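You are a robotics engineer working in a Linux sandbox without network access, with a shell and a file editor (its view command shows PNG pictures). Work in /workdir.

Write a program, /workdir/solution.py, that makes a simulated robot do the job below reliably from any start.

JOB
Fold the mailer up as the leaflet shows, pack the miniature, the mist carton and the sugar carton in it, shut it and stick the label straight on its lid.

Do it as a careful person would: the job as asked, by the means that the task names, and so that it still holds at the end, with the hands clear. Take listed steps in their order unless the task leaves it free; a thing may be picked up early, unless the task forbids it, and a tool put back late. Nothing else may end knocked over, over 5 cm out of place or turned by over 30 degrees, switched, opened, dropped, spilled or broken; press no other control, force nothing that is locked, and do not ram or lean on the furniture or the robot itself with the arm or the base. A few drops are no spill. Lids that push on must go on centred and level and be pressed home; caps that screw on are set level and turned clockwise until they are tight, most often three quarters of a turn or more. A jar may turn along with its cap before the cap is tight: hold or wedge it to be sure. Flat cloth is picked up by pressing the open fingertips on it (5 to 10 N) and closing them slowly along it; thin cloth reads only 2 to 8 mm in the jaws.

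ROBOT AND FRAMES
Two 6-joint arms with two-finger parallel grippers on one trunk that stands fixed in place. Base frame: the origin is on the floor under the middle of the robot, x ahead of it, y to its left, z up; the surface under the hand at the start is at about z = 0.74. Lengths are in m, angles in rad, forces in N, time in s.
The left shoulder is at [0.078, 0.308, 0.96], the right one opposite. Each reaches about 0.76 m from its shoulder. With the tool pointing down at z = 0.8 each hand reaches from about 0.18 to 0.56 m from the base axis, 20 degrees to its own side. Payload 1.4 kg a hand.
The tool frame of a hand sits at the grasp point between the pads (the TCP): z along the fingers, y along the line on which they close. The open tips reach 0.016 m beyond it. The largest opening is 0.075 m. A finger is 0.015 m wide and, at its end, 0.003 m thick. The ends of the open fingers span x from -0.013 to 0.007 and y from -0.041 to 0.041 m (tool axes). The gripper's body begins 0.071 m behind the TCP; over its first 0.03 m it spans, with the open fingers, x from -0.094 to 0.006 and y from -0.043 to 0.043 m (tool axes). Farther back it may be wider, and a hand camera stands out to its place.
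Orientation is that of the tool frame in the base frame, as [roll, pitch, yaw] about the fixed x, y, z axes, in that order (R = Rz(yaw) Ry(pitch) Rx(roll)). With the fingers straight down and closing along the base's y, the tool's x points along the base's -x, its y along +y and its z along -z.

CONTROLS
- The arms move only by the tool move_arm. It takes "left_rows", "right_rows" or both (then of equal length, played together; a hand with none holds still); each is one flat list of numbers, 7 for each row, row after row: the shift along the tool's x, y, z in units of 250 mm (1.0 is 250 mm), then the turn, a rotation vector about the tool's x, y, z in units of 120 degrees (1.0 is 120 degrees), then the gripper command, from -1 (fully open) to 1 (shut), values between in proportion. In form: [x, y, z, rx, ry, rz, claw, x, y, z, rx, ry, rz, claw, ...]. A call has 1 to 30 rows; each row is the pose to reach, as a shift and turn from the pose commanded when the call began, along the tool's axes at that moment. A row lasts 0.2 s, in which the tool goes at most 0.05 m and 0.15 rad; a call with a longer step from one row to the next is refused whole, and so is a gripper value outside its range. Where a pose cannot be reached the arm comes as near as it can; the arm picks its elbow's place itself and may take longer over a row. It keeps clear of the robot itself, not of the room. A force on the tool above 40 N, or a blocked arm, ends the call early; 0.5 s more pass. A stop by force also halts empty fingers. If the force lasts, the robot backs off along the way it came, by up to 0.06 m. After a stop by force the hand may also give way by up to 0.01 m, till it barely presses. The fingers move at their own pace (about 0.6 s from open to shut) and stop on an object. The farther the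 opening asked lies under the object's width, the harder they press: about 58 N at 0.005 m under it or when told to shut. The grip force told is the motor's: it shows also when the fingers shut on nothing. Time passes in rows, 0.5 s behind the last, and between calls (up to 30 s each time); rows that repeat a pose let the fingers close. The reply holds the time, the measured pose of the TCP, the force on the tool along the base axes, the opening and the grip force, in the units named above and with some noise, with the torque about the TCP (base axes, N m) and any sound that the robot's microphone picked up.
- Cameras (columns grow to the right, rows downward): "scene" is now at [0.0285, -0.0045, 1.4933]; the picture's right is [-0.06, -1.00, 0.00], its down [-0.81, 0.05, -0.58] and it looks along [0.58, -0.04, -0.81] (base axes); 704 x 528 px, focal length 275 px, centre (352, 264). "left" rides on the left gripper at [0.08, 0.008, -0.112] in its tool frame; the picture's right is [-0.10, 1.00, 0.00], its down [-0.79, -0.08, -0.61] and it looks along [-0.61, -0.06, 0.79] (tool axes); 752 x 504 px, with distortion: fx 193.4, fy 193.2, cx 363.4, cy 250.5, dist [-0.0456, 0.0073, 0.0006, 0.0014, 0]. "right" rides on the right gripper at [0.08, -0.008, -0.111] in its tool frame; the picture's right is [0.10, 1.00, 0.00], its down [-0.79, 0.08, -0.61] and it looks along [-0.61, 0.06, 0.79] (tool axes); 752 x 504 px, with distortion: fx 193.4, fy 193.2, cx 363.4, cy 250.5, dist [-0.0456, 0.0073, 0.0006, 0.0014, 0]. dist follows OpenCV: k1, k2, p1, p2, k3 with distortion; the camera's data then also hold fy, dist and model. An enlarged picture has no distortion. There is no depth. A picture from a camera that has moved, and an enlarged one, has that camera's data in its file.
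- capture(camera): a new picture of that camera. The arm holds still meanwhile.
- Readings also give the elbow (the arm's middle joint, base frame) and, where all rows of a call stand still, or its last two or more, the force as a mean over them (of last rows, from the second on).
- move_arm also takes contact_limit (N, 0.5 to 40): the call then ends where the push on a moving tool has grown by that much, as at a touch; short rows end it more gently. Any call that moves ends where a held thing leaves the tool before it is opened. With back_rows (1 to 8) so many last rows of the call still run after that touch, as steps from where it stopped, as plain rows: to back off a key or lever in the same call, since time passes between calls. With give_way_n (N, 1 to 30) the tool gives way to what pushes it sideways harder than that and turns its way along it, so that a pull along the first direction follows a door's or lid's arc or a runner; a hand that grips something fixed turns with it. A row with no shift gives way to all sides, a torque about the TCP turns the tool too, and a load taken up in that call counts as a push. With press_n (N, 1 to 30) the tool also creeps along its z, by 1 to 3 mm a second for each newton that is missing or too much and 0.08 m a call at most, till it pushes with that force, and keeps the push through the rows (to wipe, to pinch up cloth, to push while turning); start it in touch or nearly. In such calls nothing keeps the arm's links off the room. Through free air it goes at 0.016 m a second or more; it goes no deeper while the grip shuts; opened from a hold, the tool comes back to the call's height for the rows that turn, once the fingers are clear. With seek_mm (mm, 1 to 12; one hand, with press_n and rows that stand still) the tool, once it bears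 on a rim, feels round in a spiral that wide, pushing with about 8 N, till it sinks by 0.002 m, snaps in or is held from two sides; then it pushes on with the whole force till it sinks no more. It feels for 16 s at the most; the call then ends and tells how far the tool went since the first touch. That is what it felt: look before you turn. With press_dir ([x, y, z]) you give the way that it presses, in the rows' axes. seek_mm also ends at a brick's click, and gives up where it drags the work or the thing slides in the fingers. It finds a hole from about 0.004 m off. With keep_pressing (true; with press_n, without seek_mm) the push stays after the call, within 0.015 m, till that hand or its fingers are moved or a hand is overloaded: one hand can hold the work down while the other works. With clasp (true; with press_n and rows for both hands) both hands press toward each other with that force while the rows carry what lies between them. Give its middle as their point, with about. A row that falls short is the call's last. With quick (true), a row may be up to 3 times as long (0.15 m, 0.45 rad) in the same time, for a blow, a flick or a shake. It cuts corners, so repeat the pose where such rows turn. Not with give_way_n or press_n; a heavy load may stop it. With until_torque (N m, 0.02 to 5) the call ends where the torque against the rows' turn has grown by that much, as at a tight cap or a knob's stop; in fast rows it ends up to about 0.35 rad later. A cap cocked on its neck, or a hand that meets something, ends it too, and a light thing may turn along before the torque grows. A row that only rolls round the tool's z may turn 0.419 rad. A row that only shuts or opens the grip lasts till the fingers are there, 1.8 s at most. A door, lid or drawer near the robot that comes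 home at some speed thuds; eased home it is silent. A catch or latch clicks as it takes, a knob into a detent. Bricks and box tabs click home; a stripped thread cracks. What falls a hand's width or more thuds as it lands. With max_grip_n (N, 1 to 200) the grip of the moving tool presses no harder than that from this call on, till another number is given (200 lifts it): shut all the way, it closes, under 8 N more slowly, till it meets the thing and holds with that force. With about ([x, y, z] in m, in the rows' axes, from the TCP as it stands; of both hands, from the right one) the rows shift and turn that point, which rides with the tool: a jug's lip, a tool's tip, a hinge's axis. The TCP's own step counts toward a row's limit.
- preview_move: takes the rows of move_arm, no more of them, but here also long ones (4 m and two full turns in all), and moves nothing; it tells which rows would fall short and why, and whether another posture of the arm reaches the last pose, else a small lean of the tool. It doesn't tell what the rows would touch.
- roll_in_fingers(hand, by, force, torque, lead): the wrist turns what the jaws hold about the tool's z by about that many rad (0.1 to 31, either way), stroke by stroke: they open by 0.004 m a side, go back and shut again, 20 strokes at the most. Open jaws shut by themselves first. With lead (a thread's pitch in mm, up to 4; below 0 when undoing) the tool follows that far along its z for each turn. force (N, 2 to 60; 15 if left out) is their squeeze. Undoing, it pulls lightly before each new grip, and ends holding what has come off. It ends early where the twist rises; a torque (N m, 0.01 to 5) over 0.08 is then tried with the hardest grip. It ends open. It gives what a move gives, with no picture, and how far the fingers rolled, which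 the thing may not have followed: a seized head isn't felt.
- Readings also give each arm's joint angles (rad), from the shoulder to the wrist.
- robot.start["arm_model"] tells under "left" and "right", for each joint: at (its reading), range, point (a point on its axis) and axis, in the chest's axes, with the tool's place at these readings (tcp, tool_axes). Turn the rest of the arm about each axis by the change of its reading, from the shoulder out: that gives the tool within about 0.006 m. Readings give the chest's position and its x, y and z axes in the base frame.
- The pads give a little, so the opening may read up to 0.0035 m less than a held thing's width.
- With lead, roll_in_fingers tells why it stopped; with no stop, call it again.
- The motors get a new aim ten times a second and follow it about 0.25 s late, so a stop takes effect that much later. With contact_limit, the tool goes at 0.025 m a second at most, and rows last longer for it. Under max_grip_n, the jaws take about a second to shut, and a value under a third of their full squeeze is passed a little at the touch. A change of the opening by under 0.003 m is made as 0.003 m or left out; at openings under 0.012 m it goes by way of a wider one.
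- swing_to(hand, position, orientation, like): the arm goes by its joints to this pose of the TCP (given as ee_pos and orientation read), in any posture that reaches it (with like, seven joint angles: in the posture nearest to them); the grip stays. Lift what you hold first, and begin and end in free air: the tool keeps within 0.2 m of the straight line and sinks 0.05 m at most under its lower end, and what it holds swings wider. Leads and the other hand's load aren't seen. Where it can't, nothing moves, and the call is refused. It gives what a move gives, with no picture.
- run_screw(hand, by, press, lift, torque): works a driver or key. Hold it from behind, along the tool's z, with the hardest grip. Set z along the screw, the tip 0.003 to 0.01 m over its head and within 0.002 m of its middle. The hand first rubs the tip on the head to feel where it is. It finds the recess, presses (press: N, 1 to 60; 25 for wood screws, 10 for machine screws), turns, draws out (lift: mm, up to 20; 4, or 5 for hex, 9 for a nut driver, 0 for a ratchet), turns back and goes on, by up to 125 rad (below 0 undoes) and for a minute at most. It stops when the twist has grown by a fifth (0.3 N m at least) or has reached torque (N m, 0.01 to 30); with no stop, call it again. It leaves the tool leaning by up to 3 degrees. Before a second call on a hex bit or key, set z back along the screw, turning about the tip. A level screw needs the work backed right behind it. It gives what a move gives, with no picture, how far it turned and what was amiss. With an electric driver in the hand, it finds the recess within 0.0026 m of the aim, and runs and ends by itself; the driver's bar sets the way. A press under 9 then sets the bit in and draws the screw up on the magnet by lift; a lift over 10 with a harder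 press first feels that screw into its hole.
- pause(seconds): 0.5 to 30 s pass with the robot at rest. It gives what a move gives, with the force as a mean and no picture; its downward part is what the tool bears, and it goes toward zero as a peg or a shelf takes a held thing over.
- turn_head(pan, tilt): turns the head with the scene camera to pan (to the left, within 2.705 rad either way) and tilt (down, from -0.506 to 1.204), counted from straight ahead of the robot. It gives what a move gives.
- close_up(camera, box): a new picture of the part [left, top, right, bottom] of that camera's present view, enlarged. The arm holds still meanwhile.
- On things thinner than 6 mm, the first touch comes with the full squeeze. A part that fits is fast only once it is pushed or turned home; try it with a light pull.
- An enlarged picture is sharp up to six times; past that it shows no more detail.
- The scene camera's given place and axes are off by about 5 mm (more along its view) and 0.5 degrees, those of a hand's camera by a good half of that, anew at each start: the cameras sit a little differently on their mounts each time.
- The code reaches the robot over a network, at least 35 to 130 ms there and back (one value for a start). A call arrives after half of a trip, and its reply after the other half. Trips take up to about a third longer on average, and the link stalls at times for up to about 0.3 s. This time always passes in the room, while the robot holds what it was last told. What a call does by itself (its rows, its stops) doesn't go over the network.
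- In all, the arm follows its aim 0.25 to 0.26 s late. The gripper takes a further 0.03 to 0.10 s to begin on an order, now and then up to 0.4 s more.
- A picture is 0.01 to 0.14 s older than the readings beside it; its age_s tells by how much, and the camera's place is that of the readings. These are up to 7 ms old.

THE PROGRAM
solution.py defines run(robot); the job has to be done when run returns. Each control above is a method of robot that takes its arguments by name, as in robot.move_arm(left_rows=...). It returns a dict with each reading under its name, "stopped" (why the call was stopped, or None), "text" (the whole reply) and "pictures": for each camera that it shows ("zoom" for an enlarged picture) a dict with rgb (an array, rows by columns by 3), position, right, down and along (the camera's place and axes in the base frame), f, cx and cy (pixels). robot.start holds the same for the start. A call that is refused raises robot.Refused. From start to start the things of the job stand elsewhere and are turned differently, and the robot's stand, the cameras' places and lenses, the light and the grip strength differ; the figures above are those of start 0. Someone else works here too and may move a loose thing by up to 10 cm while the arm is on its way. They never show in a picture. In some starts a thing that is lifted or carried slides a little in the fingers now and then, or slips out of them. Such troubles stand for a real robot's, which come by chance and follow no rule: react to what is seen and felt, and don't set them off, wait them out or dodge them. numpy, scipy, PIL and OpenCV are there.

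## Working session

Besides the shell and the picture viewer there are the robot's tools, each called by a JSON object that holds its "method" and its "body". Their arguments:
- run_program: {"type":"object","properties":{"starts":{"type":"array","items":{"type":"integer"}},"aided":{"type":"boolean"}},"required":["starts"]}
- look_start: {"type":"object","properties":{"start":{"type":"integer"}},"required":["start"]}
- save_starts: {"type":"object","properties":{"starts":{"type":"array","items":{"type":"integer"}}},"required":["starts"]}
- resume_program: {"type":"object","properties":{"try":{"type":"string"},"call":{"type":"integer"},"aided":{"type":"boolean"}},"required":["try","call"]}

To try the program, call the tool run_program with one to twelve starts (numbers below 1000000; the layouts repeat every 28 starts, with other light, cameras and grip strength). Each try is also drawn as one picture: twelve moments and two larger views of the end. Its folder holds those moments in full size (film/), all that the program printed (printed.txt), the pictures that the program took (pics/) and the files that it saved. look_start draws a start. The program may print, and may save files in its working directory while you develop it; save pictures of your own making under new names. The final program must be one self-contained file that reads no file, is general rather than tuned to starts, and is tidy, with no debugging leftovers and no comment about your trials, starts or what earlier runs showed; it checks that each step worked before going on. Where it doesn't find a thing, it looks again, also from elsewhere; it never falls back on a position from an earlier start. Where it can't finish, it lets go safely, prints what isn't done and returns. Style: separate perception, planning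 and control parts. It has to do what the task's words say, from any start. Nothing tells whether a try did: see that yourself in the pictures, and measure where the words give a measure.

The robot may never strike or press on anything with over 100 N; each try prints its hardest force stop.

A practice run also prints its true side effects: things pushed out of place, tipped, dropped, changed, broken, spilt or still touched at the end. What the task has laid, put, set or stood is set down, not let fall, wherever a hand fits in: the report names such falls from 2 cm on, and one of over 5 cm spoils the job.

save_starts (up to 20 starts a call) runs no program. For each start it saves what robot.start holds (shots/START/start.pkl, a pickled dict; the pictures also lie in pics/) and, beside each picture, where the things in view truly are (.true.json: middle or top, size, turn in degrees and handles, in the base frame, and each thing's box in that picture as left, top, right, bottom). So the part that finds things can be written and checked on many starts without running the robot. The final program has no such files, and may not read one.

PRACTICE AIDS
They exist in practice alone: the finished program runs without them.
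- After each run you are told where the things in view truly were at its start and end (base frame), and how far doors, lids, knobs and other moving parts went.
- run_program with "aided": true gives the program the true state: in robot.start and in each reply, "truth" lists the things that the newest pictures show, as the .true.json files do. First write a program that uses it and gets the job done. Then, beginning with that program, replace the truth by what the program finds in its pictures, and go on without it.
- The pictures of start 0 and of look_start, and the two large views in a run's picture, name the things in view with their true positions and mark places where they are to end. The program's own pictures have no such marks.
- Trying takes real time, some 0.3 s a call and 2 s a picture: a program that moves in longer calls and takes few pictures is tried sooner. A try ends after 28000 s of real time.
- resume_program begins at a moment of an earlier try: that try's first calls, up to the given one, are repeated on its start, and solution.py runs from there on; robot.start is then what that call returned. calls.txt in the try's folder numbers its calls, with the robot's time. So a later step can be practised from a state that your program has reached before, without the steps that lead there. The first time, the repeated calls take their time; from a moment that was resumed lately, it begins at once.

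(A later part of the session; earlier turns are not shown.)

```bash
cd /workdir && wc -l src/* dev/*.py && ls runs | tail -20
```

```text
   232 src/00_head.py
   166 src/05_model.py
   153 src/10_see.py
    95 src/12_things.py
   105 src/14_mailer.py
   224 src/20_poses.py
   239 src/22_plan.py
   202 src/30_rig.py
   126 src/32_hand.py
   306 src/40_fold.py
   142 src/42_cartons.py
   222 src/60_job.py
     4 dev/all.py
    83 dev/base.py
    49 dev/chk.py
    14 dev/close1.py
   124 dev/dbg.py
    48 dev/dry.py
    22 dev/e1.py
    21 dev/e10.py
    16 dev/e11.py
    24 dev/e12.py
    29 dev/e13.py
    21 dev/e14.py
    34 dev/e2.py
    21 dev/e3.py
    17 dev/e4.py
    32 dev/e5.py
    25 dev/e6.py
    20 dev/e7.py
    38 dev/e8.py
    36 dev/e9.py
     6 dev/ed.py
     8 dev/f1.py
    14 dev/f2.py
     5 dev/f3.py
     5 dev/f4.py
    10 dev/f5.py
    14 dev/f6.py
    18 dev/f7.py
    24 dev/g1.py
    21 dev/g2.py
    27 dev/g3.py
    23 dev/g4.py
    41 dev/g5.py
     9 dev/geom.py
    17 dev/h1.py
    28 dev/h2.py
     4 dev/h3.py
     7 dev/h4.py
     4 dev/h5.py
    42 dev/kin.py
    17 dev/mont.py
    32 dev/off.py
     8 dev/p13.py
    25 dev/pt.py
    13 dev/see.py
  3312 total
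069_start6
070_start12
071_start12
072_start0
072_start1
072_start12
072_start15
072_start16
072_start3
072_start4
072_start6
073_start1
074_start0
074_start11
074_start12
074_start17
074_start3
074_start7
074_start8
074_start9
```

```bash
cd /workdir && cat src/14_mailer.py && cat dev/pt.py
```

```text
def cut_edges(name):
    """Points on a panel's edges that are no creases, and the outward normals there."""
    points, normals = along_outline(PANELS[name][3][:, :2], 0.003)
    points[:, 2] = CARD / 2
    normals *= np.sign(np.sum((points - points.mean(0)) * normals))
    cut = np.ones(len(points), bool)
    for other, (parent, crease, way, _) in list(PANELS.items())[1:]:
        if name in (other, parent):
            cut &= np.abs((points - crease) @ way) > 0.001
    return points[cut], normals[cut]


CUT_EDGES = {name: cut_edges(name) for name in PANELS}
SLABS = {name: np.vstack([panel[3] + side * CARD / 2 * UP for side in (-1, 1)]) for name, panel in PANELS.items()}
BORDERS = {name: ConvexHull(panel[3][:, :2]).equations for name, panel in PANELS.items()}


def unhidden(box, points, eye):
    """Which points no panel hides from the eye."""
    free = np.ones(len(points), bool)
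    for name, border in BORDERS.items():
        back = Frame(-CARD / 2 * UP) @ box.place(name).inverse()
        near, far = back(points), back(eye)
        through = near + (far - near) * (near[:, 2] / (near[:, 2] - far[2] + 1e-12))[:, None]
        free &= (near[:, 2] * np.sign(far[2]) > -0.001) | ((through[:, :2] @ border[:, :2].T + border[:, 2]).max(1) > 0)
    return free


class Evidence:
    """What a picture tells of the mailer: its colour against the table's, and the rough lines of its cut edges."""

    def __init__(self, view, table, arms):
        def grown(mask, size):
            return cv2.dilate(np.float32(mask), np.ones((size, size)))

        brown = view.red + view.yellow
        card = np.clip((brown - np.clip(0.55 * grown(brown, 7), 0.11, 0.19)) / 0.05, -1, 1)
        foreign = (brown < -0.07) | (brown > 0.7) | (np.abs(view.red - view.yellow) > 0.15) | ((view.light < 55) & (brown < 0.18))
        foreign = cv2.morphologyEx(np.uint8(foreign), cv2.MORPH_OPEN, np.ones((5, 5)))
        clear = grown(foreign, 7) + grown(view.covered(*arms), 9) == 0
        ground = view.cast(np.dstack(np.meshgrid(*(np.arange(2, n, 4) for n in view.size))), TABLE)
        top = (np.minimum(table.inside(ground) - 0.004, table.clearance(ground) + 0.01) > 0).reshape(-1, len(range(2, card.shape[1], 4)))
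        top = cv2.resize(np.uint8(top), card.shape[::-1], interpolation=cv2.INTER_NEAREST)
        disc = cv2.getStructuringElement(cv2.MORPH_ELLIPSE, (7, 7))
        rough = np.log(cv2.morphologyEx(view.light, cv2.MORPH_CLOSE, disc) / cv2.morphologyEx(view.light, cv2.MORPH_OPEN, disc))
        self.view, self.card = view, np.float32(np.minimum(card, top) * clear)
        self.lines = cv2.GaussianBlur(np.clip(rough / 0.25 - 0.25, 0, 1.2) * clear * grown(card > 0, 3), (0, 0), 1.2)

    def cover(self, box):
        return self.view.covered(*(box.place(name)(slab) for name, slab in SLABS.items()))

    def edges(self, box):
        return np.vstack([box.place(name)(points) for name, (points, _) in CUT_EDGES.items()])

    def shown(self, box):
        """How well the camera sees each point of the cut edges."""
        points = self.edges(box)
        normals = np.vstack([normals @ box.place(name).R.T for name, (_, normals) in CUT_EDGES.items()])
        rays = self.view.frame.p - points
        return np.maximum(np.sum(rays * normals, 1) / np.linalg.norm(rays, axis=1), 0) * unhidden(box, points, self.view.frame.p)

    def score(self, box, shown=None):
        lines = self.view.sample(self.lines, self.view.project(self.edges(box)))
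        return self.card[self.cover(box)].sum() + 30 * lines @ (self.shown(box) if shown is None else shown)

    def mismatch(self, box):
        """The share of the evidence that speaks against the mailer being like this."""
        sign = np.where(self.cover(box), -1, 1)
        return np.sum(sign * self.card > 0.5) / max(np.sum(self.card > 0.5), 1)


def fit_mailer(evidence, box, creases, coarsest):
    """Shift and turn the mailer and fold these creases, by ever smaller steps, till it agrees best with the picture."""
    def varied(x):
        return Mailer(box.frame @ Frame(mm(*x[:2], 0), rz(x[2])), {**box.angles, **{c: box.angles[c] + a for c, a in zip(creases, x[3:])}})

    def score(x):
        return evidence.score(varied(x), shown) - 3 * np.abs(x[3:]).sum()

    x = np.zeros(3 + len(creases))
    for size in coarsest / 2. ** np.arange(np.log2(coarsest) + 2):
        moves = list(np.diag([size, size, size / 3] + [size] * len(creases))[:3 if size > 4 else None])
        shown = evidence.shown(varied(x))
        best, idle = score(x), 0
        for move in cycle(moves + [-move for move in moves]):
            trial = score(x + move)
            x, best, idle = (x + move, trial, 0) if trial > best else (x, best, idle + 1)
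            if idle == 2 * len(moves):
                break
    return varied(x)


def see_mailer(evidence, guesses, doubts):
    """The mailer as the picture shows it, starting from these guesses. doubts: creases, and between which angles they may be."""
    fits = []
    for box in guesses:
        box = fit_mailer(evidence, box, box.loose, 32)
        for _ in range(min(len(doubts), 2)):
            for crease, (least, most) in doubts.items():
                box = max((box.folded(**{crease: angle}) for angle in [box.angles[crease], *range(least, most, 3)]), key=evidence.score)
            box = fit_mailer(evidence, box, list({*box.loose, *doubts}), 8)
        fits.append(box)
    return max(fits, key=evidence.score)
# perception test: pt.py run [all] [shift]
exec(open('/workdir/dev/off.py').read())
def table_of(run): return thaw(pickle.load(open(glob.glob(f'/workdir/runs/{run}/state*.pkl')[0],'rb'))['job']['table'])
def evidence(e,table):
    v=unpack_view(e['view']); v.balance(e['tint']); return Evidence(v,table,[p for a in thaw(e['arms']).values() for p in a.parts])
def draw(E,boxes):
    im=bgr(E.view)
    for b,c in zip(boxes,((0,0,255),(0,255,0))): dots(im,E.view.project(E.edges(b)[E.shown(b)>0.05]),c)
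    cv2.drawContours(im,cv2.findContours(np.uint8(E.cover(boxes[0])),0,1)[0],-1,(255,0,0),1)
    return im
if __name__=='__main__':
  for run in [a for a in sys.argv[1:] if '_' in a]:
    T=table_of(run); errs=[]; t0=time.time(); rng=np.random.default_rng(0)
    for e in log(run):
        if e['tag']!='observe' or e['true'] is None: continue
        E=evidence(e,T); true,prior=thaw(e['true']),thaw(e['prior'])
        if 'shift' in sys.argv: a=rng.uniform(0,360); prior=Mailer(prior.frame@Frame(mm(100*cos(a),100*sin(a),0),rz(rng.uniform(-25,25))),prior.angles)
        parkd=all(np.linalg.norm(a.aim.tips-true.frame.p)>.4 for a in thaw(e['arms']).values()) and e['step'] not in (-1,5,6)
        doubts={n:(-45,130) for n in STEPS[e['step']].folds} if parkd else {}
        if e['step']==13 and parkd: doubts={'lid':(-45,92),'flap':(20,116)}
        b=see_mailer(E,[prior],doubts); cr={*b.loose,*doubts}; d=true.frame.inverse()@b.frame; da={n:round(b.angles[n]-true.angles[n]) for n in cr}
        errs.append([*(d.p[:2]*1000),d.yaw,E.mismatch(b)])
        if 'all' in sys.argv or np.abs(errs[-1][:3]).max()>2.2 or max(map(abs,da.values()),default=0)>6:
            print(e['n'],e['step'],np.round(errs[-1],2),'tilt',e['tilt'],{SHORT[n]:a for n,a in da.items() if abs(a)>2})
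    print(run,len(errs),'mean',np.median(errs,0).round(2),'sd',(1.48*np.median(np.abs(errs-np.median(errs,0)),0)).round(2),'s each',round((time.time()-t0)/len(errs),2))
```

```bash
cd /workdir && cat src/05_model.py && cat src/60_job.py
```

```text
# ----------------------------------------------------------------------------------------------
# The mailer and the hands as shapes
# ----------------------------------------------------------------------------------------------

def mirrored(half):
    return half + [(-x, y) for x, y in half[::-1]]


def panel_table():
    """Each panel's parent, a point of its crease, the way it runs from there, and its outline (mm, lying flat)."""
    table = {
        'floor': (None, (0, 0), (0, 1), mirrored([(93.3, -46.5), (93.3, 46.5)])),
        'front': ('floor', (0, -46.5), (0, -1),
                  mirrored([(3, -102.3), (9, -106.5), (11, -113), (90.5, -113), (90.5, -46.5)])),
        'back': ('floor', (0, 46.5), (0, 1), mirrored([(90.5, 46.5), (90.5, 113.5)])),
        'lid': ('back', (0, 113.5), (0, 1), mirrored([(82.7, 113.5), (82.7, 203.4)])),
        'flap': ('lid', (0, 203.4), (0, 1), mirrored([(78, 203.4), (78, 241), (76, 250), (71, 258), (63, 263), (54, 265)]))}
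    ear = [(90, 50), (128, 50), (132, 54), (132, 95.3), (107, 110.5), (90, 111.5)]
    for side, s in (('L', -1), ('R', 1)):
        for name, parent, crease, outline in (
                ('front ear', 'front', 90, [(x, -y) for x, y in ear[::-1]]),
                ('back ear', 'back', 90, ear),
                ('outer', 'floor', 93.3, [(93.3, -48), (160.4, -48), (160.4, 48), (93.3, 48)]),
                ('top', 'outer' + side, 160.4, [(160.4, -44.3), (167.3, -44.2), (167.3, 44.2), (160.4, 44.3)]),
                ('inner', 'top' + side, 167.3, [(167.3, -44.2), (231.5, -41), (231.5, 41), (167.3, 44.2)]),
                ('wing', 'lid', 82.4, [(82.4, 116), (92, 117), (102, 120.3), (112, 126), (122, 133.8), (131, 142.5),
                                       (139.7, 153.5), (139.7, 176.5), (82.4, 196.5)])):
            table[name + side] = (parent, (s * crease, 0), (s, 0), [(s * x, y) for x, y in outline[::s]])
    return {name: (parent, mm(*crease, 1.5), vec(*way, 0), np.array([(x, y, 1.5) for x, y in outline]) / 1000)
            for name, (parent, crease, way, outline) in table.items()}


def lattice(low, high, step):
    axes = [np.linspace(a, b, max(2, int(np.ceil((b - a) / step)) + 1) if b > a else 1) for a, b in zip(low, high)]
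    return np.stack(np.meshgrid(*axes), -1).reshape(-1, 3)


def filled(polygon, step):
    """Points all over a level polygon."""
    border = np.float32(1000 * polygon[:, :2])
    inside = [p for p in lattice(polygon.min(0), polygon.max(0), step)
              if cv2.pointPolygonTest(border, (1000 * p[0], 1000 * p[1]), True) > -0.1]
    return np.vstack([polygon, inside])


PANELS = panel_table()
PANEL_POINTS = {name: filled(panel[3], 0.009) for name, panel in PANELS.items()}


class Mailer:
    """The floor's frame on the table and how far each crease is folded (degrees)."""

    def __init__(self, frame, angles=None):
        self.frame, self.angles = frame, {**dict.fromkeys(list(PANELS)[1:], 0.), **(angles or {})}
        self.places = {'floor': frame}

    def folded(self, **angles):
        return Mailer(self.frame, {**self.angles, **angles})

    @property
    def shut(self):
        return self.angles['lid'] > 75

    @property
    def stands_open(self):
        return self.angles['innerL'] > 60 and not self.shut

    @property
    def loose(self):
        """The creases that nothing holds at a known angle."""
        if self.angles['innerL'] > 60:
            return [] if self.shut else ['lid'] + [name for name in ('flap', 'wingL', 'wingR') if self.angles[name] > 20]
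        return [name for name, angle in self.angles.items() if max(angle, self.angles.get(PANELS[name][0], 0)) > 20]

    def place(self, name):
        """What carries a panel from the flat blank's axes to where it is."""
        if name not in self.places:
            parent, crease, way, _ = PANELS[name]
            turn = rotv(np.radians(self.angles[name]) * vec(way[1], -way[0], 0))
            self.places[name] = self.place(parent) @ Frame(crease - turn @ crease, turn)
        return self.places[name]

    def outline(self, name):
        return self.place(name)(PANELS[name][3])

    @property
    def corners(self):
        return np.vstack([self.outline(name) for name in PANELS])

    @property
    def points(self):
        return np.vstack([self.place(name)(points) for name, points in PANEL_POINTS.items()])


CARTONS = {'miniature': mm(98, 48, 20), 'mist carton': mm(98, 30, 17), 'sugar carton': mm(70, 50, 16)}
LABEL, FEEDER = mm(48, 66, 0), mm(120, 118, 75)


class Block:
    """A box that stands level; its frame lies in the middle of its foot."""

    def __init__(self, frame, size):
        self.frame, self.size = frame, np.array(size, float)

    @property
    def corners(self):
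        return self.frame(lattice((-0.5, -0.5, 0), (0.5, 0.5, 1), 1) * self.size)

    @property
    def points(self):
        return self.frame(lattice(self.size * (-0.5, -0.5, 0), self.size * (0.5, 0.5, 1), 0.009))

    def distance(self, points):
        """How far points are from it; negative inside."""
        beyond = np.abs(self.frame.inverse()(points) - self.size * (0, 0, 0.5)) - self.size / 2
        beyond[..., 2] = points[..., 2] - self.frame.p[2] - self.size[2]
        return np.linalg.norm(np.maximum(beyond, 0), axis=-1) + np.minimum(beyond.max(-1), 0)


def feeder_under(label):
    return Block(label @ Frame(vec(0, 0.05, -FEEDER[2])), FEEDER)


class Table:
    """The table's front and left edges, and what stands on it: the feeder, and the leaflet or the wall behind."""

    ACROSS = np.arange(-0.75, 0.75, 0.005)

    def __init__(self, front, left, far, feeder):
        self.front, self.left, self.feeder = front, left, feeder
        far = np.where(self.ACROSS < left - 0.02, far, np.interp(left - 0.02, self.ACROSS, far))
        self.far = grey_erosion(far, structure=-3 * np.abs(np.arange(-0.1, 0.101, 0.005)))

    def inside(self, points):
        """How far points lie inside the edges."""
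        return np.minimum(points[..., 0] - self.front, self.left - points[..., 1])

    def clearance(self, points):
        """How far points are from what stands on the table."""
        behind = np.interp(points[..., 1], self.ACROSS, self.far) + 0.15 * (points[..., 2] - TABLE) - points[..., 0]
        return np.minimum(behind, self.feeder.distance(points))


# Height over the fingertip, the finger's two edges (tool x) and its thickness there, in mm.
FINGER = np.array([(0, -6, 4, 2.5), (4, -11, 6, 3), (16, -22, 6, 4.5), (28, -34, 6, 6), (48, -58, 6, 14), (60, -78, 6, 19),
                   (68, -98, 6, 22), (86, -98, 6, 22)]) / 1000


@lru_cache(maxsize=None)
def hand_pieces(half_opening):
    """Points on the fingers, the body, the motor, the camera and its stalk in the tool's frame (opening in mm)."""
    finger = []
    for up in np.r_[0:0.03:0.005, 0.03:0.087:0.008]:
        a, b, thick = (np.interp(up, FINGER[:, 0], FINGER[:, k]) for k in (1, 2, 3))
        finger += [(x, half_opening / 1000 + t, TIP - up) for x in np.linspace(a, b, 2 + int((b - a) / 0.014)) for t in (0, thick)]
    motor = [(-0.044 + 0.03 * cos(a), 0.03 * sin(a), z) for a in range(0, 360, 45) for z in np.arange(-0.2, -0.095, 0.02)]
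    return [np.array(finger), finger * vec(1, -1, 1), lattice(mm(-94, -43, -100), mm(6, 43, -71), 0.018), np.array(motor),
            lattice(mm(62, -26, -140), mm(104, 26, -100), 0.02), lattice(mm(-15, -8, -140), mm(75, 8, -125), 0.02)]


@lru_cache(maxsize=None)
def hand_hull(half_opening):
    points = np.vstack(hand_pieces(half_opening))
    return points[ConvexHull(points).vertices]


# ----------------------------------------------------------------------------------------------
# The job
# ----------------------------------------------------------------------------------------------

class Step:
    """A part of the job: its motions at the mailer, and the crease angles (least, usual, most) that it has to leave."""

    def __init__(self, name, motions, folds):
        self.name, self.motions, self.folds = name, motions, folds
        self.usual = {panel: usual for panel, (_, usual, _) in folds.items()}

    def done(self, job):
        return all(least <= job.box.angles[panel] <= most for panel, (least, _, most) in self.folds.items())

    def do(self, job):
        self.motions(*job.hands)


class Packing(Step):
    def __init__(self, carton):
        super().__init__('packing the ' + carton, lambda left, right: [lay_in(left, CARTONS[carton], lean, 3) for lean in (0, 38)], {})
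        self.carton = carton

    def done(self, job):
        return self.carton in job.packed

    def do(self, job):
        pack(job, self.carton)


class Labelling(Step):
    def done(self, job):
        return job.labelled

    def do(self, job):
        take_label(job)
        self.motions(*job.hands)
        job.labelled = True


def by_right(motions):
    return lambda left, right: motions(right, left)


EAR, SQUARE = (72, 92, 112), (75, 90, 105)
STEPS = [
    Step('the left back ear', fold_back_ear, {'back earL': EAR}),
    Step('the front wall', fold_front_wall, {'front': (70, 86, 105)}),
    Step('the left front ear', fold_front_ear, {'front earL': EAR}),
    Step('the right back ear', by_right(fold_back_ear), {'back earR': EAR}),
    Step('the right front ear', by_right(fold_front_ear), {'front earR': EAR}),
    Step('the back and left walls', fold_first_side,
         {'back': (70, 85, 105), 'lid': (-60, -25, 90), 'outerL': SQUARE, 'topL': (60, 90, 120), 'innerL': (60, 90, 120)}),
    Step('the right wall', by_right(fold_second_side), {'outerR': SQUARE, 'topR': (60, 90, 120), 'innerR': (60, 90, 120)}),
    *map(Packing, CARTONS),
    Step('the left wing', fold_wing, {'wingL': (85, 100, 125)}),
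    Step('the right wing', by_right(fold_wing), {'wingR': (85, 100, 125)}),
    Step('the tuck flap', by_right(fold_flap), {'flap': (38, 55, 110)}),
    Step('shutting the lid', by_right(shut_lid), {'lid': (82, 90, 100), 'flap': (70, 90, 110)}),
    Labelling('the label', by_right(lay_label), {})]

# From where a hand's camera looks at the blank: place (ahead, outward, up), lean to the side, lean ahead, roll.
STATIONS = [((0, 80, 160), 0, 0, 0), ((30, 60, 130), 10, 0, -70), ((40, 130, 120), 40, 10, -20), ((-40, 140, 110), 45, 30, 50),
            ((-40, 30, 130), 5, 30, 0), ((-20, -20, 130), 20, 10, 70), ((20, -30, 130), 0, 5, 100), ((-20, 110, 120), -15, -10, 40),
            ((-50, 90, 110), 0, 0, -80)]


class Job:
    """What is known of the things on the table, and the way through the steps."""

    def __init__(self, robot):
        self.rig = Rig(robot)
        self.hands = [Hand(self, hand) for hand in HANDS]
        self.box = self.table = self.label = self.held = self.tint = None
        self.tilt = self.skew = 0.
        self.cartons, self.packed, self.labelled = {}, [], False

    @property
    def models(self):
        return {hand: arm.model for hand, arm in self.rig.arms.items()}

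    def obstacles(self, hand, without=None, carrying=True):
        points = [self.box.points] + [carton.points for name, carton in self.cartons.items() if name != without]
        other = np.vstack(self.rig.arms[HANDS[hand == 'left']].parts)
        carries = carrying and self.held and (hand == 'left') == (len(self.packed) < len(CARTONS))
        return Obstacles(self.models[hand], self.table, np.vstack(points), other, self.held.points if carries else np.zeros((0, 3)))

    def look(self, point, size):
        view = self.rig.look(point, size)
        view.balance(self.tint)
        return view

    def survey(self):
        """Find the blank, the label, the table and the cartons, and fit the arms to what their cameras see."""
        rig = self.rig
        rig.move(0.2, **{hand: [parked(model)] for hand, model in self.models.items()})
        rig.take(rig.robot.turn_head(pan=0., tilt=1.1))
        blank, score = search_blank(rig.look())
        if score < 0.3:
            raise Trouble('the blank is not in sight')
        view = rig.look(blank(mm(0, 60, 0)), 0.46)
        blank = fit_blank(view, blank)[0]
        rig.eye_error = fit_camera(view, view.frame, blank, (3, 2), spread=(.005, .01))[0] @ view.frame.inverse()
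        self.box = Mailer(blank)
        view = rig.look(vec(0.45, 0, TABLE), 1.05)
        self.tint = table_tint(view)
        view.balance(self.tint)
        self.label = find_label(view)
        if self.label is None:
            raise Trouble('the label is not in sight')
        self.label = find_label(self.look(self.label.p, 0.22)) or self.label
        self.table = find_table(view, blank, feeder_under(self.label))
        for name in CARTONS:
            self.locate(name)
        for hand in self.hands:
            self.calibrate(hand.within(Frame()))
        self.tilt, self.skew = max(product((40, 33, 26), (22, 11, 0)), key=lambda way: min(
            0.5, *(ease(self.models['right'], aim, self.label, None) for aim in label_stroke(*way))))

    def calibrate(self, hand):
        arm, s, blank = hand.arm, SIDE[hand.name], self.box.frame
        middle = vec(np.clip(blank.p[0], 0.35, 0.40), s * np.clip(s * blank.p[1], -0.04, 0.10), TABLE)
        sights = []
        for place, side, ahead, roll in STATIONS:
            aim = Aim(Frame(middle + mm(*place) * [1, s, 1], rx(-s * side) @ ry(-ahead) @ rz(-s * roll) @ DOWN), OPEN)
            if self.obstacles(hand.name).clearance(aim) < 0.02:
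                continue
            hand.reach(aim)
            view, mount = self.rig.hand_view(hand.name)
            edges = sight_blank(view, blank, len(sights) < 2)
            if edges:
                sights.append((arm.true_q, mount, edges))
                arm.refit(sights)
        hand.park()
        self.note(f'calibrated {hand.name} {[round(float(np.median(np.abs(e.misfit(arm.model.camera(q, m))))), 1) for q, m, e in sights]}')
        if len(sights) < 4:
            raise Trouble(f'the {hand.name} camera does not see the blank')

    def locate(self, name):
        """Find a carton on the table: where it was last seen, or else anywhere."""
        def allowed(point):
            return self.table.inside(point) > 0 and self.table.clearance(point) > 0

        last = [self.cartons[name].frame.p] if name in self.cartons else []
        for middle, size in [(p, 0.26) for p in last] + [(vec(0.45, y, TABLE), 0.55) for y in (0.28, 0.4, 0., -0.3)]:
            view = self.look(middle, size)
            carton = find_carton(view, name, allowed)
            if carton and view.shows(view.project(carton.corners)).all():
                self.cartons[name] = carton
                return carton
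        raise Trouble(f'the {name} is not in sight')

    def locate_from_hand(self, name):
        view = self.rig.hand_view('left')[0]
        view.balance(table_tint(view))
        return find_carton(view, name, lambda point: np.linalg.norm(point - self.cartons[name].frame.p) < 0.15)

    def stand_back(self):
        for hand in self.hands:
            hand.park()

    def let_go(self):
        """Take both hands off whatever they press on or hold."""
        self.rig.brace = None
        for hand in (hand.within(Frame()) for hand in self.hands):
            aim = hand.aim.eased
            loose = aim.opened(min(75., max(1000 * aim.width, 1000 * hand.arm.width + 14)))
            if self.obstacles(hand.name).clearance(loose) < 0.015:
                hand.go(aim, loose, speed=0.06, max_grip_n=200)
                hand.go(*self.obstacles(hand.name).raised(loose, unit(UP - loose.frame.R[:, 2]), 1000 * 0.00005 + loose.tips[2] - TABLE), speed=0.06)
        self.held = None
        self.observe()
        self.stand_back()

    def make_room(self, demands):
        """Bring the mailer to a place that suits the next step, with no carton in the way."""
        for moves in range(10):
            places = plan_places(self.box.frame, demands, 1. + 0.5 * moves)
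            self.note('places ' + ' '.join(f'{p.p[0]*1000:.0f},{p.p[1]*1000:.0f},{p.yaw:.0f}:{d.cost(Frame([p.p],[p.R]))[0]:.1f}' for p, d in zip(places, demands)) if len(demands) == len(STEPS) and moves == 0 else None)
            stays = np.allclose(places[0].p, self.box.frame.p) and np.allclose(places[0].R, self.box.frame.R)
            path = slide_path(self.box, places[0], self.table)
            now = np.vstack([*path(Mailer(Frame(), self.box.angles).points[::2]), places[0](demands[0].footprint)])
            later = np.vstack([now, *(place(step.footprint) for place, step in zip(places, demands))])
            for name in sorted(self.cartons, key=lambda name: np.linalg.norm(self.cartons[name].frame.p - shoulder('left'))):
                if self.cartons[name].distance(now).min() < 0.015 and (stays or within_reach(self.obstacles('left', name), self.cartons[name])):
                    put_aside(self, name, later)
            if stays:
                return
            try:
                (move_by_wall if self.box.stands_open else slide)(self, places[0])
                self.stand_back()
                self.observe()
            except Trouble as trouble:
                print(f'moving the mailer: {trouble}')
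                self.let_go()
        raise Trouble('the mailer cannot be brought to its place')

    def work(self):
        shapes = [Mailer(Frame())]
        for step in STEPS:
            shapes.append(shapes[-1].folded(**step.usual))
        demands = [Rehearsal(self, step, shape).demands for step, shape in zip(STEPS, shapes)]
        for k, step in enumerate(STEPS):
            if k < self.first: continue  # DEV
            for _ in range(self.tries if k < 5 else 1):
                self.begin(k)  # DEV
                try:
                    self.make_room(demands[k:])
                    step.do(self)
                    self.box = self.box.folded(**step.usual)
                    self.stand_back()
                    self.observe()
                except Trouble as trouble:
                    print(f'{step.name}: {trouble}')
                    self.let_go()
                self.end(k)  # DEV
                if step.done(self):
                    break
            else:
                raise Trouble(f'{step.name} is not done')
```

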